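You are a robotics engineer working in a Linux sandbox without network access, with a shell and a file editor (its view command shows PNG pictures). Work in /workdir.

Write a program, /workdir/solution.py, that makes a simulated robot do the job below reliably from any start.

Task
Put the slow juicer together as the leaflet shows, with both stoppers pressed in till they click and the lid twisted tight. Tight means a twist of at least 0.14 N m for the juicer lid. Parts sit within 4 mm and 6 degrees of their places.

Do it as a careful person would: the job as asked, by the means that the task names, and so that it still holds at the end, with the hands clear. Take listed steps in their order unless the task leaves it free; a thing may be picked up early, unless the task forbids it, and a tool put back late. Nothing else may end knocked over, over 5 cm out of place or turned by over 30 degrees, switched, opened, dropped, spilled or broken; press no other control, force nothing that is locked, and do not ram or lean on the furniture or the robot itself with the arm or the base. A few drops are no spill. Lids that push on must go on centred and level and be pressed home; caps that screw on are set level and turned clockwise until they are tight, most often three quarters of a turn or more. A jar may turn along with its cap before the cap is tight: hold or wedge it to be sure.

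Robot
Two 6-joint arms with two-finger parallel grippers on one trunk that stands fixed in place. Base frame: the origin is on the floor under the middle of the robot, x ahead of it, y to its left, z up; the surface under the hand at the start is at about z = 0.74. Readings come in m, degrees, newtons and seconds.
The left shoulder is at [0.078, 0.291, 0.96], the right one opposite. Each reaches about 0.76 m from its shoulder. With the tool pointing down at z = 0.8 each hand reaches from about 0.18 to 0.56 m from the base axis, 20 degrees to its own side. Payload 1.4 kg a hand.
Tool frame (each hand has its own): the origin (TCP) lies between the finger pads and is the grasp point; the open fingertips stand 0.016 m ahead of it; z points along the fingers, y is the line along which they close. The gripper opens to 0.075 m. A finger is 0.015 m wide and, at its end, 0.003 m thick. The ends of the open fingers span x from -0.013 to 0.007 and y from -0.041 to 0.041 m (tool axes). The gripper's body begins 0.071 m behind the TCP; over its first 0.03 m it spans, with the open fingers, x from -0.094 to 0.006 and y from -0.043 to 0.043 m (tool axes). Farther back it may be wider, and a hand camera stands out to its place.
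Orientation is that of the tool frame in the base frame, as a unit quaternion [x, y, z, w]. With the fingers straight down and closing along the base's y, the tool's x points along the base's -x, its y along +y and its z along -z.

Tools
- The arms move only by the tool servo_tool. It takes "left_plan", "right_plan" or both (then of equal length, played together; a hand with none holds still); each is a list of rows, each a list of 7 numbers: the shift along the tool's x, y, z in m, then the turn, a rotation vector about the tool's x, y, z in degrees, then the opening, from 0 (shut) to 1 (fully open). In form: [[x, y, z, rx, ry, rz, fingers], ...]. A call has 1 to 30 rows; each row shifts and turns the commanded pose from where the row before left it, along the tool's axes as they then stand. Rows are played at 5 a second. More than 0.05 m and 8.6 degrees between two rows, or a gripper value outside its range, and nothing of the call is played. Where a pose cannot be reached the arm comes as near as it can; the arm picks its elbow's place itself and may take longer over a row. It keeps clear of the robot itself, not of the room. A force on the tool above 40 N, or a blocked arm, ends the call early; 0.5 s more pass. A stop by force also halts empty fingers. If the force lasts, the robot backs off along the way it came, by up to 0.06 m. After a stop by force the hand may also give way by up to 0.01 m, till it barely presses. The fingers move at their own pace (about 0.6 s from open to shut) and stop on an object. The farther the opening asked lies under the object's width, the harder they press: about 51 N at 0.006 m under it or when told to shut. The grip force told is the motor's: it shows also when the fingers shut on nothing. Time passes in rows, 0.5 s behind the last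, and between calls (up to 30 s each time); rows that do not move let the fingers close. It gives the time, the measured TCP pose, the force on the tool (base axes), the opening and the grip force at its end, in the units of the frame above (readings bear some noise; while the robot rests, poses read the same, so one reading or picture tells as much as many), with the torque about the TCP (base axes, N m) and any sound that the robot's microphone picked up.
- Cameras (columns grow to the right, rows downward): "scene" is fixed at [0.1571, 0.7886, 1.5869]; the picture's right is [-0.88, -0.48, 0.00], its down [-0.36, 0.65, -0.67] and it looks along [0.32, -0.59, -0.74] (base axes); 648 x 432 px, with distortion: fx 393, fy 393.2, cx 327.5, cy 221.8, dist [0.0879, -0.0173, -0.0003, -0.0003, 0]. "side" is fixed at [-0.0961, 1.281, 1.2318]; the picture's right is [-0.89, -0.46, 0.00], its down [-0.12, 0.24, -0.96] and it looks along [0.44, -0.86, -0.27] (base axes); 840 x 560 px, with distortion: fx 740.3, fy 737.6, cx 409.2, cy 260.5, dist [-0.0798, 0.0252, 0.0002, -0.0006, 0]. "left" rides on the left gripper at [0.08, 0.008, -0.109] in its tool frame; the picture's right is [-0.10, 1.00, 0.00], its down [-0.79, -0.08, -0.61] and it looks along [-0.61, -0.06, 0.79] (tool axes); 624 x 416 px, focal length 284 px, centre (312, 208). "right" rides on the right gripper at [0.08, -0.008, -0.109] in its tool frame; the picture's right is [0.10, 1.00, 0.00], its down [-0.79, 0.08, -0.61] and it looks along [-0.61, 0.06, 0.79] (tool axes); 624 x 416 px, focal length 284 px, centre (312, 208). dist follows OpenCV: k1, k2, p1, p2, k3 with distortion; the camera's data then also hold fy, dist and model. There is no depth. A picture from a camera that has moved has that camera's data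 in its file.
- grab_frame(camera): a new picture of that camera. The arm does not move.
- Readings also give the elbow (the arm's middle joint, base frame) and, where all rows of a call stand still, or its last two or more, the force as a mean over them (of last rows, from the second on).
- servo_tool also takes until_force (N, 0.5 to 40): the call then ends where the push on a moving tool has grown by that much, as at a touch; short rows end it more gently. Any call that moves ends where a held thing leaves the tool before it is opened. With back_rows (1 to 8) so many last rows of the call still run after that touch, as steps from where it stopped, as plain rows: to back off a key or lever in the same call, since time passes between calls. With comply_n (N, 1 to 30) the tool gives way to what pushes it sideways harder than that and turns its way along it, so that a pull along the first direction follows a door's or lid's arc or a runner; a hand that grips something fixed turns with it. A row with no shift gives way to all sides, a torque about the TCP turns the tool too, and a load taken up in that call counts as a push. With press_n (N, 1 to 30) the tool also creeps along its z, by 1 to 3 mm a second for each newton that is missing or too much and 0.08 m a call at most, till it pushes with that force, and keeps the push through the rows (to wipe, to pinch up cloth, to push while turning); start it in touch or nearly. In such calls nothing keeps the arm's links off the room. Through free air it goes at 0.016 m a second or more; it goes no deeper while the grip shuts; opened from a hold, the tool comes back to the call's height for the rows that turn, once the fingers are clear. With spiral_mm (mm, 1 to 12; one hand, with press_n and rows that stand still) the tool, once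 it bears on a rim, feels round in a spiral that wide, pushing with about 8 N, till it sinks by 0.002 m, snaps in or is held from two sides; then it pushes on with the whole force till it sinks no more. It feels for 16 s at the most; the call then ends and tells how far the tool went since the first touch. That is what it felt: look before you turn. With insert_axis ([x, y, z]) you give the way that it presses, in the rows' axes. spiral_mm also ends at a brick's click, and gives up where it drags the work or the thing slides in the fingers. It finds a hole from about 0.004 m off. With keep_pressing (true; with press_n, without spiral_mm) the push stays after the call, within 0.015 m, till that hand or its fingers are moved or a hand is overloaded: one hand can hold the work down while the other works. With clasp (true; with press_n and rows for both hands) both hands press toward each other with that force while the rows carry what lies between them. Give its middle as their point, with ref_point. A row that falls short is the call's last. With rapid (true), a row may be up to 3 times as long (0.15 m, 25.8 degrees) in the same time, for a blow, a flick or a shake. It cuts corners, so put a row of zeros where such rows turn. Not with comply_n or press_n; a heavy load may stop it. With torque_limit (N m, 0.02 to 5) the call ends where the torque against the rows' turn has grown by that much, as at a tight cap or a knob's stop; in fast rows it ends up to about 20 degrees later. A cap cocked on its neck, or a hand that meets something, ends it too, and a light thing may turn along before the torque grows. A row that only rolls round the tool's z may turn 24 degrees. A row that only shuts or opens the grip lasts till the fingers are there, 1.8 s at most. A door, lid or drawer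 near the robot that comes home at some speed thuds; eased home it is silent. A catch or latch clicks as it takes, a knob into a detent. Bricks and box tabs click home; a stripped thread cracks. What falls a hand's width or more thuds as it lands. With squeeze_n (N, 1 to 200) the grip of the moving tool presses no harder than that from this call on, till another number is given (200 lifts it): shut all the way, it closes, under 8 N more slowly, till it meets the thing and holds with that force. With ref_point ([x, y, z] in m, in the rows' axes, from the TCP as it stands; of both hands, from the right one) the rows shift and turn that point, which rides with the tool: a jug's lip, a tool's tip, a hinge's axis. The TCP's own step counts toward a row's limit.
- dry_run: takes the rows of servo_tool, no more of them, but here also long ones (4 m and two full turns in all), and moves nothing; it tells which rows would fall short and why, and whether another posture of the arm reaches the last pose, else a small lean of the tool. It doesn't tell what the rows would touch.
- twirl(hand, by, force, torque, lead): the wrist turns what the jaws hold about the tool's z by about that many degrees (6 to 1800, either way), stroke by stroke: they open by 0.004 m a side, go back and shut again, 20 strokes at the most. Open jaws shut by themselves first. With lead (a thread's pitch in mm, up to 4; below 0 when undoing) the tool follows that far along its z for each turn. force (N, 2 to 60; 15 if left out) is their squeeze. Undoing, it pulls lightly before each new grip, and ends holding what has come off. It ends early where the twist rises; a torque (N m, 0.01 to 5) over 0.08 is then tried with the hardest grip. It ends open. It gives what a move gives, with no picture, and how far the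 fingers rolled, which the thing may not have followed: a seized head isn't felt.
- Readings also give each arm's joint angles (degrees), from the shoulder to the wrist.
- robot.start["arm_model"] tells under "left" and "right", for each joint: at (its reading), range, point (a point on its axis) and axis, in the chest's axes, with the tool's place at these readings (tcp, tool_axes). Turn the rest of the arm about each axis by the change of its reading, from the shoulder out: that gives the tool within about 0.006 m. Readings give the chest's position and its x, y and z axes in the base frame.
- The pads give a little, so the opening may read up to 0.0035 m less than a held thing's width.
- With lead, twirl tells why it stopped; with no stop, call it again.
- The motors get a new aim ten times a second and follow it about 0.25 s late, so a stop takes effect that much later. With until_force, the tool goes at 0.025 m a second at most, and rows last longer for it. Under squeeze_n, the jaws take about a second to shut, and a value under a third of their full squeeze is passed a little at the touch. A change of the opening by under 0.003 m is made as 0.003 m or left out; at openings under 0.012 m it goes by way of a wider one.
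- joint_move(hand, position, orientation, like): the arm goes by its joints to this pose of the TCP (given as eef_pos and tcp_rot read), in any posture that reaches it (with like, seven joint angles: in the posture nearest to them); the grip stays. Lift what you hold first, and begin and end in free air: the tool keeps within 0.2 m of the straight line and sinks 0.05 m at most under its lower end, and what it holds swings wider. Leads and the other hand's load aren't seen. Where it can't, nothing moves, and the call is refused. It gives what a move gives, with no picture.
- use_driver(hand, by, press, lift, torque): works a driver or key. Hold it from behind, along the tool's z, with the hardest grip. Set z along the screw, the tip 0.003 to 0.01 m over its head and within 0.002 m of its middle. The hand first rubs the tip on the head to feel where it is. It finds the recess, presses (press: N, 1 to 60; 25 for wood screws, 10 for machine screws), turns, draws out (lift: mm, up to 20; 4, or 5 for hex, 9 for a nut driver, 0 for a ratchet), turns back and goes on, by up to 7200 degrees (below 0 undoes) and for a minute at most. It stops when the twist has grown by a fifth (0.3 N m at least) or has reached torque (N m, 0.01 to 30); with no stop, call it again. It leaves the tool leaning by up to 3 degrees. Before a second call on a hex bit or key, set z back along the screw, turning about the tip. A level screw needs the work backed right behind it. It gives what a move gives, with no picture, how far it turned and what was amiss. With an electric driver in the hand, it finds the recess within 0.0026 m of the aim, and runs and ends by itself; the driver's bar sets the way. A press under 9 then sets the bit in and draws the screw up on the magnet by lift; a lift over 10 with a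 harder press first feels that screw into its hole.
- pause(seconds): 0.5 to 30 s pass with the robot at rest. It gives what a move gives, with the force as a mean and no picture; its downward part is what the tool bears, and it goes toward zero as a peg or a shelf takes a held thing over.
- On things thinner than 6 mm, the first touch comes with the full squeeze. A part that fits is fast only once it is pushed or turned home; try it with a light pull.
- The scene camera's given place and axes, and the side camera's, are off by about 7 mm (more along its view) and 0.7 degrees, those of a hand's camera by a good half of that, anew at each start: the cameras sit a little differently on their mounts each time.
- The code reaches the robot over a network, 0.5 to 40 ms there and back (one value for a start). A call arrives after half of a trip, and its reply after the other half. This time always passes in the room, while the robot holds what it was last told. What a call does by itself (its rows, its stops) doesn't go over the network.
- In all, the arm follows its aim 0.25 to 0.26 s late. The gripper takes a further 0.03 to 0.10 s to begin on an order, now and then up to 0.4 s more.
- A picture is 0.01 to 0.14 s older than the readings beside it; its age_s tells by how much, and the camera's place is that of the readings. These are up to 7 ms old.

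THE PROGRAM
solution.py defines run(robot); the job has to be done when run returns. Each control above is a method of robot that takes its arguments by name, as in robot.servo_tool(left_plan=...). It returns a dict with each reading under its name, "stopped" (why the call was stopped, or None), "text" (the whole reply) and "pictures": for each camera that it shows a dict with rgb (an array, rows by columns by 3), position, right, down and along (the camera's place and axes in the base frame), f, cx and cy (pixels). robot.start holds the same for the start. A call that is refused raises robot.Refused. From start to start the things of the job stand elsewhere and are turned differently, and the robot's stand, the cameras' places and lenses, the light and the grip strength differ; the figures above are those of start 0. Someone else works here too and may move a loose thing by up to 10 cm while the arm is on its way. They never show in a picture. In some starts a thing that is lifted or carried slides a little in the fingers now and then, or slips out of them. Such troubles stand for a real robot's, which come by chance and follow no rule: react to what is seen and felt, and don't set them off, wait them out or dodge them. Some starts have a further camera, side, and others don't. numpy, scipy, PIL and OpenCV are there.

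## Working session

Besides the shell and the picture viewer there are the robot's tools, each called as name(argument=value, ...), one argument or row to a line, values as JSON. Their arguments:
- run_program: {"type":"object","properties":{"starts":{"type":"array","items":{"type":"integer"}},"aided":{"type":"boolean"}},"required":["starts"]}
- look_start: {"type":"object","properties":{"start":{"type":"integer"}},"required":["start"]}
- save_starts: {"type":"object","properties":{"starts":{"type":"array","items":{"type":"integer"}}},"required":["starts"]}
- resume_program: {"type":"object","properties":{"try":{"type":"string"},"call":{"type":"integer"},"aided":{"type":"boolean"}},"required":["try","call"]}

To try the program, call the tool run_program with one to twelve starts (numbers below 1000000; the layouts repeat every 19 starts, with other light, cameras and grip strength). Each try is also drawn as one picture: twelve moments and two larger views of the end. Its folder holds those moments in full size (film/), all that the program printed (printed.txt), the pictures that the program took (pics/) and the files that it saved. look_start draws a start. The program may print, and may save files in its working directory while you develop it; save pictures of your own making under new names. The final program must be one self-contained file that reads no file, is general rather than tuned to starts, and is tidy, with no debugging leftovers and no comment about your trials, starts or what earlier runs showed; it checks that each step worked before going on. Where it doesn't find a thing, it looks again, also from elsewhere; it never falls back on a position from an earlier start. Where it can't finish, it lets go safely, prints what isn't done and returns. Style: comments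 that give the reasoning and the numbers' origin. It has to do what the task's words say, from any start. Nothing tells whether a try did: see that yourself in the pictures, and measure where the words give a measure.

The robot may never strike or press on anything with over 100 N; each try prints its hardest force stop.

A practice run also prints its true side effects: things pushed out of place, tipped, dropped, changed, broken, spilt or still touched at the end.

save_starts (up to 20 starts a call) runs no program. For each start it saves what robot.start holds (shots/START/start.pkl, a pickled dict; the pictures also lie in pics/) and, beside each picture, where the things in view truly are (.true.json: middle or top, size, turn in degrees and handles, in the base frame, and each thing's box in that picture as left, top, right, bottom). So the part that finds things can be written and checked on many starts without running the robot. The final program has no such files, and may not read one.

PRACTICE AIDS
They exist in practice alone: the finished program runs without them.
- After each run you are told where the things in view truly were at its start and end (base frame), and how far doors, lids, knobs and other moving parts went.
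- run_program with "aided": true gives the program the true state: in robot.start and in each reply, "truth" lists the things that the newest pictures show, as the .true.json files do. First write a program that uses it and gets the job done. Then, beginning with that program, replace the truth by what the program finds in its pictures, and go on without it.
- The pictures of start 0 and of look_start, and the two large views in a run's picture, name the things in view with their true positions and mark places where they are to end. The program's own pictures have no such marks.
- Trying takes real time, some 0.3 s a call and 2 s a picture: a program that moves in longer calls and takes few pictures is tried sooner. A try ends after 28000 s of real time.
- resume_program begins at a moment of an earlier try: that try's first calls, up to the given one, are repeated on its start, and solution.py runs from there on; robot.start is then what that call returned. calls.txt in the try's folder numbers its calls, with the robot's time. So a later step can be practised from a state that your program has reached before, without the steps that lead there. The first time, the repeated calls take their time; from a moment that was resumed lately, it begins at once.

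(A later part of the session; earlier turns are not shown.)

```bash
cd /workdir; cat src/h_look.py src/i_job.py
```

```text
# ---------------------------------------------------------------------------
# Looking round.
# ---------------------------------------------------------------------------

# Poses of the left hand (x, y, z, heading, tilt) from which its camera sees its half of the table from several
# sides; the right hand's are their mirror images. All are at the start's height, well over the parts.
SURVEY = [(0.22, 0.18, 1.01, 10, 10), (0.28, 0.12, 1.0, 50, -5), (0.25, 0.34, 1.01, 30, 5), (0.3, 0.36, 1.0, -65, 0),
          (0.24, 0.47, 1.01, -30, 20), (0.4, 0.4, 1.01, -30, 25), (0.46, 0.25, 1.03, 10, 25), (0.46, 0.1, 1.05, -20, 28)]
# Bold things are sought first: they calibrate the arms, and what they explain can't mislead the later searches.
SEARCH_ORDER = ["base", "hopper", "screen", "pulp cup", "pusher", "auger", "sieve", "lid", "pulp stopper",
                "juice stopper", "seal", "cage", "bowl", "leaflet", "juice cup"]
SURE = 0.42  # fit quality: the right part gives 0.45 to 0.7, a similar one in its place up to 0.4


def go_to(hand, *pose):
    goal = hand.posture(*pose)
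    if hand.length(hand.q, goal) > 0.03:
        hand.travel(goal)


def room_views(world):
    return [world.view(name) for name in world.room_cameras]


def look_round(world, target, distance, count):
    """Yields pictures of a point from different sides, taken with an empty hand from about that far."""
    target = np.array(target)
    heading, tilt, far = (grid.ravel() for grid in np.meshgrid(HEADINGS, np.arange(0, 61, 10) * DEG, distance * np.array([1, 1.3, 1.7])))
    tools = tool_at(*target, heading, tilt) @ shift(-0.02, 0, -far)  # a little under the fingertips in the picture
    options = []
    for hand in (hand for hand in world.arms if hand.load is None and hand.other.load is None):
        q, room = hand.joints_for(tools)
        usable = np.flatnonzero(room > 3 * DEG)
        for i in usable[hand.clearance(q[usable], hand.opening, later=True) > 0.025] if len(usable) else ():
            eye = (tools[i] @ hand.mount)[:3, 3]
            scene = [(shape, shift(*-eye) @ pose) for shape, pose in world.things()]
            hidden = cast_scene(scene, unit(target - eye)[None])[0, 0] < norm(target - eye) - 0.04
            cost = far[i] / distance + abs(tilt[i] - 20 * DEG) + 0.5 * hand.length(hand.q, q[i]) + 2 * hidden
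            options.append([cost, hand, q[i], unit(eye - target)])
    for _ in range(count if options else 0):
        _, hand, q, side = min(options, key=lambda option: option[0])
        for option in options:
            option[0] += 3 * np.exp(-norm(option[3] - side) / 0.3) + 0.3 * (option[1] is not hand)
        try:
            go_to(hand.other, *PARKED)
            hand.travel(q)
        except NoWay:
            continue
        yield world.view(hand.name)


def tour(world):
    """Pictures of the whole table from all cameras."""
    for hand in world.arms:
        hand.opening = 4 * MM  # nearly shut, the fingers hide least
        go_to(hand, *PARKED)
    views = room_views(world)
    for hand in world.arms:
        for pose in SURVEY:
            go_to(hand, *pose)
            views.append(world.view(hand.name))
        go_to(hand, *PARKED)
    return views


def studied(world, views):
    for view in views:
        world.study(view)
        yield view


def seek(part, views, area, fallen=False, guesses=()):
    """Looks again for a part that isn't known: closer at the likeliest places, each time content with less."""
    world, views = part.world, list(views)
    for needed in SURE, 0.37, 0.32:
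        for _, pose in likely_poses(part, views, area, fallen)[:1 if needed == SURE else 2]:
            views += studied(world, look_round(world, apply(pose, part.shape.ball()[0]), 0.17, 2))
        if find(part, views, likely_poses(part, views, area, fallen) + list(guesses), needed):
            return
        if area is not WHOLE_TABLE:
            area = WHOLE_TABLE
            views += studied(world, tour(world))
    raise Trouble(f"the {part.name} is nowhere to be seen")


def survey(world):
    for hand in world.arms:
        world.fit_fingers(world.view(hand.name, world.robot.start["pictures"][hand.name]))
    views, parts = tour(world), [world.parts[name] for name in SEARCH_ORDER]
    for part in parts:
        if not find(part, views, likely_poses(part, views, WHOLE_TABLE), SURE) and part is world.base:
            seek(part, views, WHOLE_TABLE)
    for part in parts:
        if part.step and not part.known and not find(part, views, likely_poses(part, views, WHOLE_TABLE), SURE):
            seek(part, views, WHOLE_TABLE)
    world.table = footprint(np.vstack([apply(part.pose(), part.shape.skin) for part in parts if part.step]))


def around(part):
    return part.pose()[:2, 3] + [[-0.16], [0.16]]  # a part is moved by 10 cm at the most, and few roll farther


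def spotted(part):
    """Tries to find a part that may have been moved without moving an arm, as it may be right by a hand."""
    world, missed, part.known = part.world, part.missed, False
    views = room_views(world) + [world.view(hand.name) for hand in world.arms]
    found = find(part, views, likely_poses(part, views, around(part)) + [(0.5, part.pose())], SURE)
    part.known, part.missed = True, 0 if found else missed
    return found


def relocate(part):
    """Looks all round for a part that has been moved or dropped. Both hands have to be empty."""
    world, last, part.known = part.world, part.pose(), False
    for hand in world.arms:
        hand.back_off(TABLE + 0.15 - hand.pose()[Z, 3])
    # It may have stayed where it was or, over the juicer, have sunk onto its seat.
    over_seat, guesses = part.step and norm(offset_of(part)[:2]) < 0.03, [(0.5, last)]
    if over_seat:
        guesses += [(0.5, shift(z=-offset_of(part)[Z]) @ last), (0.5, seat_of(part))]
    views = list(studied(world, look_round(world, last[:3, 3] if over_seat else (*last[:2, 3], TABLE), 0.22, 4)))
    seek(part, views + room_views(world), around(part), part.step is not None, guesses)


def check_table(hand):
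    """Someone may move any loose thing while an arm is on its way. That spoils the plan if it is near the hand."""
    world = hand.world
    for view in room_views(world):
        world.study(view)
    for part in world.known_parts():
        if part.missed and part.parent is None:
            before = part.pose()[:3, 3]
            if not spotted(part) and part.missed > 2 and hand.load is None and part.name != "leaflet":
                relocate(part)
                raise Trouble(f"the {part.name} had to be looked for")
            after = part.pose()[:3, 3]
            if norm(after - before) > 0.01 and norm((after - hand.pose()[:3, 3])[:2]) < 0.15 + part.shape.radius:
                raise Trouble(f"the {part.name} has been moved")

# ---------------------------------------------------------------------------
# Taking, carrying and leaving a part.
# ---------------------------------------------------------------------------

# How far a part may shift as the fingers shut or open, and between two looks on its seat.
IN_HAND, SEATED = spread(1.5, 1.5, 1.5, 1.5), spread(1, 1, 1, 1)


def confirm(hand, part):
    """Updates a standing part's pose from the hand's camera, which may also show that it has gone."""
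    fit = hand.look(part)
    if fit.support > 15 and not fit.good and fit.quality < 0.38:  # any edges at all: a bare place gives up to 0.31
        raise Lost(f"the {part.name} isn't where it was")


def inspect(hand, part):
    """Finds how a part has come to rest, from other sides if the hand's first picture shows too little of it."""
    world = part.world
    others = look_round(world, apply(part.pose(), part.shape.ball()[0]), 0.14, 3)
    fits = (world.study(view, part) for view in chain([world.view(hand.name)], others))
    if not any(fit.good and fit.support > 20 for fit in fits):
        raise Lost(f"the {part.name} isn't where it was put")


def confirm_held(hand, part):
    """Updates a held part's pose. It may have slid a good way, or out of the fingers."""
    if hand.gap < 1.2 * MM:  # the thinnest wall reads 2.5 mm
        raise Dropped(f"the {part.name} isn't in the fingers")
    if not hand.look(part).good:
        hand.world.fit_part(hand.world.view(hand.name), part, 7)


def approach(part, carry, spare):
    """Brings the open hand to where it is to grip."""
    hand = carry.hand
    if not np.isfinite(carry.cost):
        raise NoWay(f"no hand can take the {part.name} to its place")
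    go_to(hand.other, *PARKED)
    hand.opening = opening_for(carry.grip, spare)
    hand.travel(hand.joints_for(backed_off(carry.grasp(part), 50 * MM))[0])
    # Someone may move the part up to the last moment, so there is a look before each move and before the grip.
    confirm(hand, part)
    check_table(hand)
    for distances in (24,), (9, 0):
        for distance in distances:
            hand.steer(backed_off(carry.grasp(part), distance * MM))
        confirm(hand, part)
    if hand.line_up(carry.grasp(part), 1.5 * MM) > 4 * MM:
        raise Trouble(f"the {hand.name} hand doesn't get to the {part.name}")


def shut_on(part, carry, squeeze):
    hand, opening = carry.hand, carry.hand.opening
    hand.fingers(0, squeeze_n=squeeze)
    if hand.gap < 1.2 * MM or abs(hand.gap - carry.grip.width) > 5 * MM:  # the pads give by up to 3.5 mm
        hand.fingers(opening)
        raise Lost(f"the fingers have missed the {part.name}")


def take(part, carry):
    hand = carry.hand
    approach(part, carry, spare_for(part))
    shut_on(part, carry, part.step.squeeze)
    part.put(part.pose(), IN_HAND, hand)
    hand.load = part


def descend(part, carry, rest):
    """Lowers the held part to that height over its goal. False if it is held up sooner.

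    The force reading is mostly friction, so a touch is told by the tool staying behind. In steps of 6 mm the
    soft arm then presses with some 10 N."""
    start, end = carry.height(part), rest - 1.5 * MM
    for height in np.linspace(start, end, int(np.ceil(abs(start - end) / (6 * MM))) + 1)[1:]:
        carry.hand.slide(carry.tool(part, height))
        if carry.height(part) > height + 4 * MM:
            carry.hand.wiggle()
            if carry.height(part) > height + 4 * MM:
                break
    confirm_held(carry.hand, part)
    return carry.height(part) < rest + 2.5 * MM


# Where a part is tried if it is held up on a rim, in mm from where its seat is seen. The fits leave 1 to 2 mm.
TRIES = [(0, 0), (0, 0)] + [(radius * np.cos(angle), radius * np.sin(angle)) for radius, count in ((1.8, 5), (3.6, 9))
                            for angle in np.arange(count) * 4 * np.pi / count]


def bring(part, carry):
    """Lifts the held part, carries it to its goal and lowers it there; on its seat, also pushes or turns it home."""
    hand, step = carry.hand, part.step
    over, entry, rest = np.array([step.over, step.entry, step.rest] if carry.spot is None else [20, 3, 0]) * MM
    hand.back_off(lift_for(part), raised)
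    confirm_held(hand, part)
    hand.travel(hand.joints_for(carry.tool(part, over + 15 * MM))[0])
    confirm_held(hand, part)
    check_table(hand)
    hand.steer(carry.tool(part, entry + 11 * MM))
    for x, y in TRIES:
        attempt = carry._replace(aside=(x * MM, y * MM))
        hand.steer(attempt.tool(part, entry + 7 * MM))
        confirm_held(hand, part)
        hand.line_up(attempt.tool(part, entry + 3 * MM), 1 * MM, level=True)
        if not descend(part, attempt, rest):
            entry = min(entry, carry.height(part))
        elif carry.spot is not None or finish(part, carry):
            return
        hand.back_off(6 * MM, raised)
    raise Trouble(f"the {part.name} doesn't go down")


def let_go(part, carry):
    hand, pose = carry.hand, part.pose()
    hand.relax()
    hand.fingers(opening_for(carry.grip, 5 * MM))
    hand.load = None
    if carry.spot is None:
        part.put(pose, spread(1.5, 2.5, 1.5, 1.5), part.world.parts[part.step.support], SEATED)
    else:
        part.put(shift(*pose[:2, 3], TABLE) @ turn(Z, yaw_of(pose)), spread(2, 0.15, 0.15, 2), play=STANDING)


# ---------------------------------------------------------------------------
# The parts that need more than setting down.
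# ---------------------------------------------------------------------------

def push_seal_home(part, carry):
    """The seal is tight all the way down the shaft. Pushed off its middle it cocks, so it stays in the grip."""
    hand = carry.hand
    hand.fingers(0, squeeze_n=30)
    if hand.gap < 22 * MM:  # it is squashed flat unless it is on the shaft
        hand.fingers(0, squeeze_n=part.step.squeeze)
        return False
    for force in 6, 10, 14, 20, 26, 32:
        hand.slide(carry.tool(part, max(carry.height(part) - 8 * MM, 0)), pace=4 * MM, push=(0, 0, -force))
        if hand.force[Z] > 25:  # the most that a push fit takes
            break
    return True


def click_stopper(part, carry):
    """Pushed straight down, a spout tips the bowl from 11 N on. So the push leans toward the bowl's foot, and
    the sideways share comes first, as it has to take up the bowl's play."""
    world, hand = part.world, carry.hand
    clicks, inward = world.clicks, unit((world.parts["bowl"].pose() - seat_of(part))[:3, 3] * [1, 1, 0])
    for across, down in (8, 4), (10, 11), (11, 16), (13, 21), (16, 26), (19, 32):
        hand.slide(carry.tool(part, 0), pace=3 * MM, push=across * inward - [0, 0, down])
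        part.done = world.clicks > clicks
        if part.done or norm(hand.force) > 30:
            break
    return part.done


def strokes(part, carry, stride, push, count):
    """Turns the held part clockwise under a light push and yields at each stride; regrips where the arm ends."""
    hand = carry.hand
    grasp = inv(shift(*part.pose()[:3, 3])) @ hand.pose()
    part.put(part.pose(), IN_HAND, part.world.parts[part.step.support])

    def tool(angle):
        return shift(*part.pose()[:3, 3]) @ turn(Z, -angle) @ grasp

    def farthest(angle, way):
        """The angle up to which the hand can turn that way, with some room left for new estimates."""
        angles = angle + way * np.arange(2, 41) * 5 * DEG
        q, room = hand.joints_for(tool(angles))
        free = (room > 3 * DEG) & (hand.clearance(q, opening_for(carry.grip, 5 * MM)) > 1 * MM)
        return np.r_[angle, angles][np.cumprod(free).sum()]

    first = 0
    for _ in range(count):
        last = farthest(first, 1)
        angles = np.linspace(first, last, int(np.ceil((last - first) / stride)) + 1)
        for angle, advance in zip(angles, np.diff(angles, prepend=first)):
            hand.slide(tool(angle), push=(0, 0, -push))
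            part.turned += advance
            yield
        hand.relax()
        hand.fingers(opening_for(carry.grip, 5 * MM))
        first = farthest(last, -1)
        hand.play(hand.aim_for(tool(last + (first - last) * share)) for share in eased((last - first) / (5 * DEG)))
        hand.look(part)
        hand.line_up(tool(first), 1.5 * MM)
        hand.fingers(0, squeeze_n=part.step.squeeze)


def key_auger(part, carry):
    """The auger's socket is a hexagon: it drops onto the shaft once in 60 degrees."""
    hand, top = carry.hand, carry.hand.pose()[Z, 3]
    grasp = part.pose()[:3, 3] - hand.pose()[:3, 3]
    for _ in strokes(part, carry, 7 * DEG, 6, 4):
        if hand.pose()[Z, 3] < top - 4 * MM:
            part.put(raised(part.pose(), hand.pose()[Z, 3] + grasp[Z] - part.pose()[Z, 3]), IN_HAND, hand)
            carry = carry._replace(yaw=yaw_of(inv(seat_of(part)) @ part.pose()))
            descend(part, carry, 0)
            hand.slide(carry.tool(part, 0), push=(0, 0, -10))
            return True
    raise Trouble("the auger doesn't drop onto the shaft")


def tighten_lid(part, carry):
    """The thread runs at under 0.1 N m for half a turn and then ends hard.

    Beyond that the fingers slip on the chute and tip the bowl, hence the short strides and the stop at once."""
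    hand, binding = carry.hand, 0
    for _ in strokes(part, carry, 8 * DEG, 3, 10):
        twist = hand.torque + np.cross(hand.pose()[:3, 3] - part.pose()[:3, 3], hand.force)
        # The 0.14 N m asked for, and the joints' friction of up to 0.15 N m that the reading may include.
        hard = twist[Z] > 0.38
        if hard and part.turned > 135 * DEG:
            part.done = True
            return True
        binding = binding + 1 if hard else 0
        if binding == 3:
            raise Trouble("the lid binds before the end of its thread")
    raise Trouble("the lid doesn't get tight")


FINISH = {"seal": push_seal_home, "auger": key_auger, "pulp stopper": click_stopper, "juice stopper": click_stopper,
          "lid": tighten_lid}
FELT = ("pulp stopper", "juice stopper", "lid")  # a picture can't tell that these are home


def finish(part, carry):
    """Pushes or turns a part home if it needs that. False if it doesn't go in here."""
    if part.name in FINISH:
        if not FINISH[part.name](part, carry):
            return False
        # Under such a load the arm bends by up to a centimetre, which its readings don't show.
        height = 0 if part.done else max(offset_of(part)[Z], 0)
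        part.put(raised(seat_of(part), height), IN_HAND, carry.hand)
    return True
```

```bash
cd /workdir; cat src/j_base.py src/k_run.py src/d_vision.py
```

```text
# ---------------------------------------------------------------------------
# Drawing the base nearer, where it stands so that the arms can't reach all its seats.
# ---------------------------------------------------------------------------

RING = 98.6 * MM  # from the base's middle to that of either cup's ring
# How far the pulp cup's seat, the shaft and the juice cup's seat may be from a shoulder, and how much less if the
# motor is in between. Beyond that the arms' geometry leaves hardly a grip that suits both table and seat.
REACH, LESS_BEHIND = np.array([0.622, 0.597, 0.622]), 0.035
Draw = namedtuple("Draw", "cost side way moves in_way")  # way and moves are in the base's present axes


def overreach(world, poses):
    """By how much the worst seat is too far off, for these poses of the base."""
    seats = apply(poses, [(-RING, 0, 0), (0, 0, 0), (RING, 0, 0)])[..., :2]
    reaches = np.array([seats - hand.true_links(hand.q)[0][:2, 3] for hand in world.arms])
    behind = np.maximum(np.sum(unit(reaches) * unit(seats - seats[..., 1:2, :]), -1), 0)
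    return (norm(reaches, axis=-1) + LESS_BEHIND * behind ** 2 - REACH).min(0).max(-1)


def dragged(side, way):
    """The base's moves, a centimetre apart, as one of its rings is drawn that way.

    Friction makes it follow like a trailer whose axle lies 115 mm beyond its middle."""
    moves = [np.eye(4)]
    for _ in range(18):
        ring, axle = apply(moves[-1], [(side * RING, 0, 0), (-side * 115 * MM, 0, 0)])
        swing = np.cross(ring - axle, 0.01 * way)[Z] / norm(ring - axle) ** 2
        moves.append(shift(*ring + 0.01 * way) @ turn(Z, swing) @ shift(*-ring) @ moves[-1])
    return np.array(moves)


def plan_draw(world):
    """The shortest pull that brings all seats 15 mm within reach, and the parts that have to make way for it."""
    base, options = world.base, []
    others = [part for part in world.known_parts() if part is not base]
    skins = [apply(inv(base.pose()) @ part.pose(), part.shape.skin) for part in others]
    points, starts = np.vstack(skins), np.cumsum([0] + [len(skin) for skin in skins[:-1]])
    for side in -1, 1:
        ring = apply(base.pose(), (side * RING, 0, 0))[:2]
        awkward = max(min(norm(ring - hand.shoulder[:2]) for hand in world.arms) - 0.5, 0)
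        for angle in np.arange(-100, 101, 10) * DEG:  # pushed rather than pulled, it would jack-knife
            way = side * turn(Z, angle)[:3, X]
            moves = dragged(side, way)
            gaps = np.array([np.minimum.reduceat(base.shape.distance(apply(inv(m), points)), starts) for m in moves])
            met = np.minimum.accumulate(gaps) < np.minimum(0.02, gaps[0] - 2 * MM)
            for k in range(1, len(moves)):
                in_way = [others[i] for i in np.flatnonzero(met[k])]
                if abs(yaw_of(moves[k])) > 20 * DEG or any(part.step is None for part in in_way):
                    break
                left = max(overreach(world, base.pose() @ moves[k]) + 0.015, 0)
                cost = 5 * left + awkward + 0.01 * k + 0.05 * len(in_way)
                options.append(Draw(cost, side, way, moves[:k + 1], in_way))
    return cheapest(options)


def plan_pinch(base, draw):
    """The grip on the ring's wall that has room all the way, best with the fingers closing along the pull."""
    grips, ring, options = grips_for(base), shift(draw.side * RING), []
    tools = ring @ turn(Z, HEADINGS) @ np.array([grip.tool for grip in grips])[:, None]
    for hand in base.world.arms:
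        costs = np.array([[grip.cost] for grip in grips]) + 2 * (1 - abs(tools[..., :3, Y] @ draw.way))
        for k in 0, len(draw.moves) // 2, -1:
            # The fingertips all but touch the tray, so their room is judged a centimetre higher.
            pose = raised(base.pose() @ draw.moves[k] @ ring, 0.01)
            costs += stance_costs(hand, base if k else None, pose, grips, 0, 8 * MM, any_yaw=True)
        g, h = np.unravel_index(costs.argmin(), costs.shape)
        options.append(Carry(costs[g, h], hand, grips[g]._replace(tool=tools[g, h]), 0, 0, None))
    return cheapest(options)


def pull(base, draw):
    """Slides the base along the table. The force grows till it follows; that takes about 18 N."""
    carry = plan_pinch(base, draw)
    hand, force, reached = carry.hand, 11, 0
    approach(base, carry, 8 * MM)
    hand.slide(carry.grasp(base), push=(0, 0, -3))  # down onto the tray, as the ring is only 6 mm high
    shut_on(base, carry, 60)
    poses, way = base.pose() @ draw.moves, base.pose()[:3, :3] @ draw.way
    tools = poses @ inv(poses[0]) @ hand.pose()
    with suppress(Trouble):
        while reached < len(tools) - 1 and force < 40 and hand.gap > 1.2 * MM:
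            hand.slide(tools[reached + 1], pace=6 * MM, push=force * way - [0, 0, 1])
            nearest = norm(tools[:, :3, 3] - hand.pose()[:3, 3], axis=1).argmin()
            force, reached = force + 3 * (nearest <= reached), max(nearest, reached)
    hand.relax()
    nearest = norm(tools[:, :3, 3] - hand.pose()[:3, 3], axis=1).argmin()
    base.put(poses[nearest], spread(7, 0.15, 0.15, 4), play=STANDING)
    hand.fingers(opening_for(carry.grip, 8 * MM))
    hand.back_off(50 * MM)
    confirm(hand, base)
    for view in look_round(base.world, apply(base.pose(), base.shape.ball()[0]), 0.2, 3):
        base.world.study(view)


def bring_within_reach(world):
    base = world.base
    for _ in range(4):
        if overreach(world, base.pose()) < 0:
            return
        try:
            draw = plan_draw(world)
            world.reserved = [footprint(apply(base.pose() @ draw.moves, base.shape.skin).reshape(-1, 3))]
            for part in draw.in_way:
                persist(part, plan_aside)
            pull(base, draw)
        except Lost:
            if not spotted(base):
                relocate(base)
        except Trouble:
            base.failures += 1
        world.reserved = []


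# ---------------------------------------------------------------------------
# The job.
# ---------------------------------------------------------------------------

def seated(part):
    """The task allows 4 mm and 6 degrees; the rest is for what the pictures may be off."""
    pose = inv(seat_of(part)) @ part.pose()
    twist = abs(wrap(yaw_of(pose), part.step.period * DEG)) * (part.step.period >= 180)
    return norm(pose[:3, 3]) < 3.5 * MM and max(lean_of(pose), twist) < 5 * DEG


def judge(part):
    """Notes whether a part that has just been seen is in its place. From then on it goes along with its support."""
    if part.name not in FELT and seated(part):
        part.done = True
        if part.parent is None:
            part.put(part.pose(), SEATED, part.world.parts[part.step.support])


def move(part, carry):
    """One carry, to the seat or to another place on the table."""
    origin = part.pose()
    take(part, carry)
    try:
        if stuck(part):
            finish(part, carry._replace(yaw=yaw_of(inv(seat_of(part)) @ part.pose())))
        else:
            bring(part, carry)
    except Lost:
        raise
    except Trouble:
        part.failures += 1
        if part.parent is carry.hand and not stuck(part):
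            carry = plan_way_out(part, carry, origin)
            bring(part, carry)
    let_go(part, carry)
    carry.hand.back_off(50 * MM)
    if not part.done:
        inspect(carry.hand, part)
        judge(part)
        part.failures += carry.spot is None and not part.done


def release(hand, lower):
    """Gets rid of the load after all else has failed; if it is still held, only once it rests on something."""
    part = hand.load
    with suppress(Trouble):
        if lower:
            height = apply(part.pose(), part.shape.skin)[:, Z].min() - TABLE
            descend(part, Carry(0, hand, None, 0, 0, raised(part.pose(), -height)), 0)
    part.put(part.pose(), IN_HAND)
    hand.load = None
    hand.fingers(min(hand.gap + 10 * MM, FULL_GAP))


def persist(part, plan):
    """Carries a part by that plan till it is in its place, or aside. Mishaps that may repeat count as failures."""
    for _ in range(12):
        before = part.pose()
        try:
            move(part, plan(part))
            if plan is plan_aside:
                return
        except Trouble as trouble:
            holders = [hand for hand in part.world.arms if hand.load]
            for hand in holders:
                release(hand, not isinstance(trouble, Lost))
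            if holders or isinstance(trouble, Lost) and not spotted(part):
                relocate(part)
            if holders or isinstance(trouble, Lost):
                judge(part)
            part.failures += not holders and norm((part.pose() - before)[:3, 3]) < 0.01
        if part.done:
            return
    raise Trouble(f"the {part.name} doesn't get into its place")


def run(robot):
    world = World(robot)
    try:
        survey(world)
        bring_within_reach(world)
        for name in STEPS:
            persist(world.parts[name], plan_carry)
    except Trouble as trouble:
        print(f"Giving up, as {trouble}. Not done:", ", ".join(name for name in STEPS if not world.parts[name].done))
    for hand in world.arms:
        with suppress(Trouble):
            go_to(hand, *PARKED)

# ---------------------------------------------------------------------------
# Pictures, and fitting a shape's edges to them.
# ---------------------------------------------------------------------------

class View:
    """A picture without distortion, in opponent colours, with the robot masked out."""

    def __init__(self, picture):
        rgb, self.f = picture["rgb"], picture["f"]
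        if "dist" in picture:
            lens, ideal = (np.array([[self.f, 0, picture["cx"]], [0, fy, picture["cy"]], [0, 0, 1]])
                           for fy in (picture["fy"], self.f))
            rgb = cv2.undistort(rgb, lens, np.array(picture["dist"]), None, ideal)
        self.centre = np.array([picture["cx"], picture["cy"]]) - 0.5  # pixel centres are whole numbers here
        self.given = frame(np.c_[picture["right"], picture["down"], picture["along"]], picture["position"])
        # Table, walls and floor are grey and fill the brighter half: they set white balance and exposure.
        sample = rgb[::4, ::4].reshape(-1, 3).astype(float)
        grey = np.median(sample[sample.sum(1) > np.percentile(sample.sum(1), 45)], 0)
        self.colour = cv2.transform((rgb * (0.55 / grey)).astype(np.float32), OPPONENT)
        self.covered = (rgb.max(2) == 0).astype(np.uint8) if "dist" in picture else np.zeros(rgb.shape[:2], np.uint8)
        self.own_hand = np.zeros_like(self.covered)
        self.to_tool = np.eye(4)

    def pixels(self, points):
        return points[..., :2] / np.maximum(points[..., 2:], 1e-3) * self.f + self.centre

    def at(self, image, pixels, outside=0):
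        grid = pixels.astype(np.float32).reshape(len(pixels), -1, 2)
        values = cv2.remap(image, grid, None, cv2.INTER_LINEAR, borderValue=outside)
        return values.reshape(pixels.shape[:-1] + image.shape[2:])

    def cover_balls(self, places, radii):
        for place, radius in zip(places, radii):
            if place[2] > 1.5 * radius:
                size = radius * self.f * norm(place) / place[2] ** 2 + 3
                cv2.circle(self.covered, tuple(self.pixels(place).astype(int).tolist()), int(size), 1, -1)

    def cover_hand(self, mount, gap):
        """Draws the camera's own hand. All of it lies at x below 8 mm in tool axes."""
        self.to_tool = mount
        pieces = [finger[i:i + 2].reshape(-1, 3) for finger in finger_slices(gap) for i in range(len(FINGER) - 1)]
        for corners in pieces + [CARRIAGE]:
            hull = cv2.convexHull(np.round(self.pixels(apply(inv(mount), corners))).astype(np.int32))
            cv2.fillConvexPoly(self.own_hand, hull, 1)
        self.near_hand = cv2.dilate(self.own_hand, np.ones((9, 9), np.uint8))

    def shows(self, points):
        """Whether points in camera axes are in the picture and not behind the robot."""
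        pixels = self.pixels(points)
        inside = np.all((pixels > 3) & (pixels < np.array(self.covered.shape[::-1]) - 4), -1) & (points[:, 2] > 0.03)
        u, v = np.round(pixels[inside]).astype(int).T
        hidden = self.covered[v, u] > 0
        if self.own_hand.any():
            hidden |= (self.near_hand[v, u] > 0) & (apply(self.to_tool, points[inside])[:, X] < 8 * MM)
        inside[inside] = ~hidden
        return inside

    @lru_cache(maxsize=6)
    def slope(self, blur):
        """The picture's gradient to the right and downward."""
        smooth = cv2.GaussianBlur(self.colour, (0, 0), blur)
        return [cv2.Sobel(smooth, -1, i, 1 - i, scale=blur / 8) for i in (1, 0)]


def cast_scene(scene, rays):
    """Like Shape.cast, for (shape, pose in camera axes) pairs; the last column tells which was hit."""
    hits = np.tile([np.inf, GREY, 0, -1, -1], (len(rays), 1))
    for k, (shape, pose) in enumerate(scene):
        middle, radius = shape.ball()
        middle = apply(pose, middle)
        i = np.flatnonzero(middle @ middle - (rays @ middle) ** 2 < radius ** 2)
        if len(i):
            own = shape.cast(inv(pose)[:3, 3], rays[i] @ pose[:3, :3])
            nearer = own[:, 0] < hits[i, 0]
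            hits[i[nearer], :4], hits[i[nearer], 4] = own[nearer], k
    return hits


class Edges:
    """Points on a thing's edges, with the direction and the colour step that the picture should show."""

    def __init__(self, view, pose, points, tangents, steps, weights):
        self.view, self.pose, self.points, self.steps, self.weights = view, pose, points, steps, weights
        seen = apply(pose, points)
        self.pixels = view.pixels(seen)
        along = unit(view.pixels(apply(pose, points + 1e-4 * tangents)) - self.pixels)
        self.normals = np.c_[-along[:, 1], along[:, 0]]
        # How far each point moves across its edge, in pixels, for a step of the thing in its own axes.
        rate = np.c_[self.normals, -(self.normals * seen[:, :2]).sum(1) / seen[:, 2]] * view.f / seen[:, 2:]
        rate = rate @ pose[:3, :3]
        self.rates = np.c_[rate, np.cross(points, rate)]
        size = norm(steps, axis=1)
        self.clear = size == 0  # an edge of clear plastic may be lighter or darker than what is behind it
        self.needed = np.clip(0.25 * size, 0.02, 0.08)

    @classmethod
    def of_shape(cls, view, shape, pose, others, spacing, any_colour):
        eye = inv(pose)[:3, 3]
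        points, tangents, paints = shape.outline(eye, spacing * max(norm(eye - shape.ball()[0]), 0.1) / view.f)
        keep = view.shows(apply(pose, points))
        points, tangents, clear = points[keep], tangents[keep], paints[keep] == CLEAR
        seen = apply(pose, points)
        depth = norm(seen, axis=1)
        across = np.cross(seen / depth[:, None], tangents @ pose[:3, :3].T)
        # A ray just to each side of a point tells whether it is in sight, and which paints meet there.
        offset = unit(across) * (0.8 * depth / view.f)[:, None]
        a, b = np.split(cast_scene([(shape, pose)] + others, unit(np.vstack([seen + offset, seen - offset]))), 2)
        near, far = np.minimum(a[:, 0], b[:, 0]), np.maximum(a[:, 0], b[:, 0])
        own = np.where(a[:, 0] < b[:, 0], a[:, 4], b[:, 4]) == 0
        divides = np.any(a[:, 3:] != b[:, 3:], 1) | (far > near + 4 * MM)
        keep = np.where(clear, near > depth - 3 * MM, own & divides & (abs(near - depth) < 15 * MM))
        keep &= (far > depth - 3 * MM) & (norm(across, axis=1) > 0.3)
        keep &= (near > depth - 5 * MM) | (abs(tangents[:, Z]) > 0.1)
        if len(points):
            before_hand = view.at(view.own_hand, view.pixels(seen)) > 0
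            for hit in a, b:
                hit[before_hand & (hit[:, 0] > depth + 0.03), 1:3] = BLACK, 0
        # The light comes from above. Where colours differ, brightness counts for less, as it varies more.
        lit = [PAINT[hit[:, 1].astype(int)] * np.where(hit[:, 1] == GREY, 1, 0.8 + 0.3 * hit[:, 2])[:, None]
               for hit in (a, b)]
        steps = lit[0] - lit[1]
        steps[:, 0] *= np.where(norm(steps[:, 1:], axis=1) > 0.1, 0.4, 1)
        steps[clear] = 0
        keep &= clear | (norm(steps, axis=1) > 0.02)
        weights = np.where(clear | (a[:, 1] == b[:, 1]), 0.3, 1)
        return cls(view, pose, points[keep], tangents[keep], steps[keep] * (not any_colour), weights[keep])

    @classmethod
    def of_fingers(cls, view, pose, gap):
        shares = (np.arange(5)[:, None, None] + 0.5) / 5
        tangents = np.diff(FINGER_OUTLINE, axis=0)
        points = (FINGER_OUTLINE[:-1] + shares * tangents + [0, gap / 2, 0]).reshape(-1, 3)
        tangents = np.tile(unit(tangents), (5, 1))
        points, tangents = np.vstack([points, points * [1, -1, 1]]), np.vstack([tangents, tangents * [-1, 1, -1]])
        return cls(view, pose, points, tangents, np.tile([-0.3, 0, 0], (len(points), 1)), np.ones(len(points)))

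    def agreement(self, change):
        """How much a colour change, of shape (points, any, 3), is like the expected step."""
        return np.where(self.clear[:, None], norm(change, axis=2), np.einsum("ntc,nc->nt", change, unit(self.steps)))

    def scores(self, poses, blur):
        """How well the edges fall on the picture's at each of these poses."""
        pixels = self.view.pixels(apply(poses, self.points)).swapaxes(0, 1)
        right, down = (self.view.at(slope, pixels) for slope in self.view.slope(blur))
        change = right * self.normals[:, 0, None, None] + down * self.normals[:, 1, None, None]
        strength = self.agreement(change) / (0.7 * self.needed[:, None])
        return self.weights @ (strength / (1 + abs(strength))) / self.weights.sum()

    def probe(self, reach):
        """Finds the picture's edges along each normal: their offsets, and strengths from 0 to 1."""
        t = np.arange(-reach - 1.5, reach + 1.6, 0.5)
        line = self.pixels[:, None] + self.normals[:, None] * t[:, None]
        along = self.normals[:, None, ::-1] * [-1, 1]
        profile = sum(self.view.at(self.view.colour, line + k * along) for k in (-1.3, 0, 1.3)) / 3
        change = profile[:, 4:] - profile[:, :-4]
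        step = self.agreement((change[:, :-2] + 2 * change[:, 1:-1] + change[:, 2:]) / 4) / self.needed[:, None]
        a, b, c = step[:, :-2], step[:, 1:-1], step[:, 2:]
        peak = (b > a) & (b >= c) & (b > 0.3)
        self.offsets = t[4:-4] + 0.25 * (a - c) / np.where(peak, a - 2 * b + c, -1)
        self.strengths = np.where(peak, b * b / (1 + b * b), 0)

    def match(self, step, sigma):
        """For the thing moved by a step: the offset of the likeliest edge at each point, and its credit."""
        credit = self.strengths * np.exp(-0.5 * ((self.offsets - (self.rates @ step)[:, None]) / sigma) ** 2)
        best = np.arange(len(credit)), credit.argmax(1)
        return self.offsets[best], credit[best]


class Fit:
    """A thing's pose in camera axes, fitted to one picture, starting from a pose with a covariance."""
    FEWEST = 12  # edge points

    def __init__(self, edges_at, pose, covariance):
        self.pose, self.quality, self.support = pose, 0.0, 0.0
        edges = edges_at(pose, 6)
        self.in_sight = len(edges.points) >= self.FEWEST
        if not self.in_sight:
            return
        self.search(edges, covariance)
        prior = inv(covariance)
        for sigma in 2.5, 1.5, 1.0:
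            edges = edges_at(self.pose, 4)
            if len(edges.points) < self.FEWEST:
                return
            edges.probe(int(2 * sigma) + 1)
            back, step = step_between(self.pose, pose), np.zeros(6)
            for _ in range(3):
                offsets, credit = edges.match(step, sigma)
                # Neighbouring points err alike, so each counts as good to about 1.5 pixels only.
                weighted = edges.rates.T * credit * edges.weights / 2
                information, pull = weighted @ edges.rates, weighted @ offsets
                step = np.linalg.solve(information + prior, pull + prior @ back)
            self.pose = self.pose @ nudge(step)
        self.edges, self.credit = edges, edges.match(step, 1.0)[1]
        self.support = edges.weights.sum()
        self.quality = self.credit @ edges.weights / self.support
        # What the picture alone says, as a step from the fitted pose, with the shapes' own errors added.
        self.noise = inv(information + np.diag(spread(100, 100, 60, 60) ** -2))
        self.step = self.noise @ (pull - information @ step)
        sight = 0.004 * (inv(self.pose)[:3, 3])
        self.noise += np.diag(spread(0.3, 0.3, 0.4, 0.4) ** 2)
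        self.noise[:3, :3] += np.outer(sight, sight)

    def search(self, edges, covariance):
        """Where the edges may be several pixels off, tries random poses and closes in on the best."""
        random, origin, best = np.random.default_rng(0), self.pose, np.zeros(6)
        root = np.linalg.cholesky(covariance)
        doubt, scale = np.sqrt(np.mean(np.sum((edges.rates @ root) ** 2, 1))), 1.0
        while doubt * scale > 1.5:
            steps = best + scale * random.normal(size=(800 if scale == 1 else 300, 6)) @ root.T
            steps[0] = best
            scores = edges.scores(origin @ nudge(steps), 4 if doubt * scale > 12 else 2 if doubt * scale > 4 else 1.3)
            best = steps[np.argmax(scores - 0.004 * np.sum((steps @ inv(root).T) ** 2, 1))]
            scale *= 0.55
        self.pose = origin @ nudge(best)
```

```bash
cd /workdir; cp -r src tmp/src_ctx9_start; cat dev/t4.py dev/t30.py dev/t31.py dev/ed.py dev/build.py; ls dev runs | head -150
```

```text
from replay import *
import build,time;S=build.load('aid');from sol import *
import truthlib
def world_for(i):
    d=pickle.load(open(glob.glob(f'/workdir/runs/01[78]_start{i+19}/log.pkl')[0],'rb'))
    W=World(Fake(d['start']));truth={(t['name'],tuple(t['centre'])):t for r in [d['start']]+[e[2] for e in d['log']] for t in r.get('truth') or []};truth=list(truth.values())
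    for n,T in true_poses(truth).items(): W.parts[n].put(T,STANDING)
    for t in truth:
        if 'leaflet' in t['name']: W.parts['leaflet'].put(shift(*t['centre'][:2],TABLE)@turn(Z,t['yaw']*DEG)@shift(y=-.098)@SHAPES['leaflet'].stance,STANDING)
    for h in W.arms: h.q=h.joints_for(tool_at(.22,.5*h.side,1.02,30*DEG*h.side,15*DEG))[0]
    W.table=footprint(np.vstack([apply(p.pose(),p.shape.skin) for p in W.known_parts() if p.step]))
    return W
def tilt(c): return np.arccos(-c.grip.tool[2,2])/DEG
if __name__=='__main__':
  for i in map(int,sys.argv[1:]):
    W=world_for(i);t0=time.time();line=''
    for n in STEPS:
        p=W.parts[n];line+=' '+n.replace(' ','')[:7]+':'
        for k in range(3):
            c=plan_carry(p)
            if not np.isfinite(c.cost): line+='XXX';break
            line+='%s%.0f/%.0f'%(c.hand.name[0],tilt(c),c.cost)
            if c.spot is None: break
            line+='>';p.put(c.goal(p),STANDING)
        p.put(seat_of(p),STANDING)
    print(i,'%.0fs'%(time.time()-t0),line,flush=True)
from t4 import *
for a in sys.argv[1:]:
    i,dx,dy,dw=(list(map(int,a.split(',')))+[0,0,0])[:4];W=world_for(i);W.base.put(shift(dx*MM,dy*MM)@W.base.pose()@turn(Z,dw*DEG),STANDING);b=W.base
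    for _ in range(3):
        print(a,'over %.0f'%(overreach(W,b.pose())*1000))
        if overreach(W,b.pose())<0: break
        t0=time.time();d=plan_draw(W);print(' ',d.cost,d.side,d.way,len(d.moves)-1,[p.name for p in d.in_way],'%.1fs'%(time.time()-t0))
        W.reserved=[footprint(apply(b.pose()@d.moves,b.shape.skin).reshape(-1,3))]
        for p in d.in_way: c=plan_aside(p);print('  aside',p.name,c.cost,c.hand.name,c.spot[:2,3]);p.put(c.goal(p),STANDING)
        c=plan_pinch(b,d);print('  pinch',c.cost,c.hand.name,tilt(c),apply(c.grip.tool,PAD)*1000);b.put(b.pose()@d.moves[-1],STANDING);print('  ->',b.pose()[:2,3]*1000,yaw_of(b.pose())/DEG)
from t4 import *
import sol
H=[Hold(56.5,63),Hold(3,70,26.8),Hold(56.5,70,0,-4),Hold(3,74,26.8,-3),Hold(3,77,26.8,0),Hold(56.5,74,0,0),Hold(56.5,77,0,-3),Hold(3,77,26.8,-6)]
for i,n,dx in[(12,'pulp cup',0),(12,'pulp cup',.006),(9,'pulp cup',0),(9,'pulp cup',.006)]:
    W=world_for(i);p=W.parts[n]
    for q in W.known_parts(): q.put(shift(dx)@q.pose(),STANDING)
    print(i,dx,p.pose()[:2,3]*1000,end=': ')
    for h in H:
        p.step=p.step._replace(holds=[h]);g=grips_for(p)
        c=np.array([stance_costs(a,p,p.pose(),g,.04,9*MM) for a in W.arms])+np.array([[x.cost] for x in g]);a,k,hh=np.unravel_index(c.argmin(),c.shape)
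        print('%.1f/%d %s%.0f'%(c.min(),np.isfinite(c).sum(),'lr'[a],np.arccos(-g[k].tool[2,2])/DEG),end=' | ')
    print()
# hopper: which limit?
W,v,d=at_call(S,'031_start64',427);p=W.parts['hopper'];h=W.arms[1]
print(h.q/DEG,h.joints_for(h.pose())[1]/DEG)
for dz in(0,-.003,-.01,-.03): print(dz,h.joints_for(shift(.0026,.0031,dz)@h.pose())[0]/DEG,h.joints_for(shift(.0026,.0031,dz)@h.pose())[1]/DEG)
def edit(p,*pairs):
    p='/workdir/'+p;s=open(p).read()
    for a,b in zip(pairs[::2],pairs[1::2]):
        assert s.count(a)==1,(p,a,s.count(a))
        s=s.replace(a,b)
    open(p,'w').write(s)
def swap(p,start,end,new):
    p='/workdir/'+p;s=open(p).read();assert s.count(start)==1,(start,s.count(start));a=s.index(start);b=s.index(end,a+1) if end else len(s)
    open(p,'w').write(s[:a]+new+s[b:])
import sys,glob
def source(tail=None):
    s=''.join(open(f).read() for f in sorted(glob.glob('/workdir/src/?_*.py')))
    for t in (tail or []):
        if '@' in t:
            import pickle,zlib,base64
            r,n=t.split('@');d=pickle.load(open(f'/workdir/runs/{r}/log.pkl','rb'));n=int(n);m=d['marks'][n];m['call']=n
            last=[e[2] for e in d['log'][:n] if 'left_eef_pos' in e[2]]
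            m['start']={**d['start'],**(last[-1] if last else {}),'pictures':{k:None for k in d['start']['pictures']}};m['truth']=m['start'].get('truth')
            s+='\nMARK=%r\n'%base64.b64encode(zlib.compress(pickle.dumps(m)))
        else: s+='\n'+open(f'/workdir/dev/{t}.py').read()
    return s
def load(*tail):
    import types
    open('/workdir/tmp/sol.py','w').write(source(tail));sys.path.insert(0,'/workdir/tmp');import sol;return sol
if __name__=='__main__':
    open('/workdir/solution.py','w').write(source(sys.argv[1:]).rstrip()+'\n');print(len(source(sys.argv[1:]).splitlines()),'lines')
dev:
aid.py
build.py
cal1.py
cal2.py
cal3.py
cal4.py
cal5.py
cal6.py
calls.py
ed.py
exp1.py
exp10.py
exp11.py
exp12.py
exp2.py
exp3.py
exp4.py
exp5.py
exp6.py
exp7.py
exp8.py
exp9.py
kin.py
pics.py
rec.py
replay.py
run6.py
run7.py
run8.py
shapes0.py
t1.py
t10.py
t11.py
t12.py
t13.py
t14.py
t15.py
t16.py
t17.py
t18.py
t19.py
t2.py
t20.py
t21.py
t22.py
t23.py
t24.py
t25.py
t26.py
t27.py
t28.py
t29.py
t3.py
t30.py
t31.py
t32.py
t33.py
t34.py
t4.py
t5.py
t6.py
t7.py
t8.py
t9.py
trace.py
view.py
vis0.py

runs:
002_start2
003_start2
004_start0
004_start3
005_start11
005_start3
005_start4
005_start9
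006_start2
006_start4
006_start5
006_start8
007_start5
008_start11
009_start11
009_start7
010_start7
011_start7
012_start7
013_start7
014_start7
015_start7
016_start7
017_start19
017_start20
017_start21
017_start22
017_start23
017_start24
017_start25
017_start26
017_start27
017_start28
018_start29
018_start30
018_start31
018_start32
018_start33
018_start34
018_start35
018_start36
018_start37
019_start38
019_start40
019_start42
019_start46
020_start38
021_start38
021_start40
021_start41
021_start42
021_start43
021_start46
022_start46
023_start38
023_start40
023_start41
023_start42
023_start43
023_start46
024_start38
024_start40
024_start41
024_start42
024_start43
024_start46
025_start41
025_start42
025_start46
025_start48
025_start49
025_start50
025_start52
025_start54
026_start47
026_start53
027_start38
027_start40
027_start43
027_start52
```

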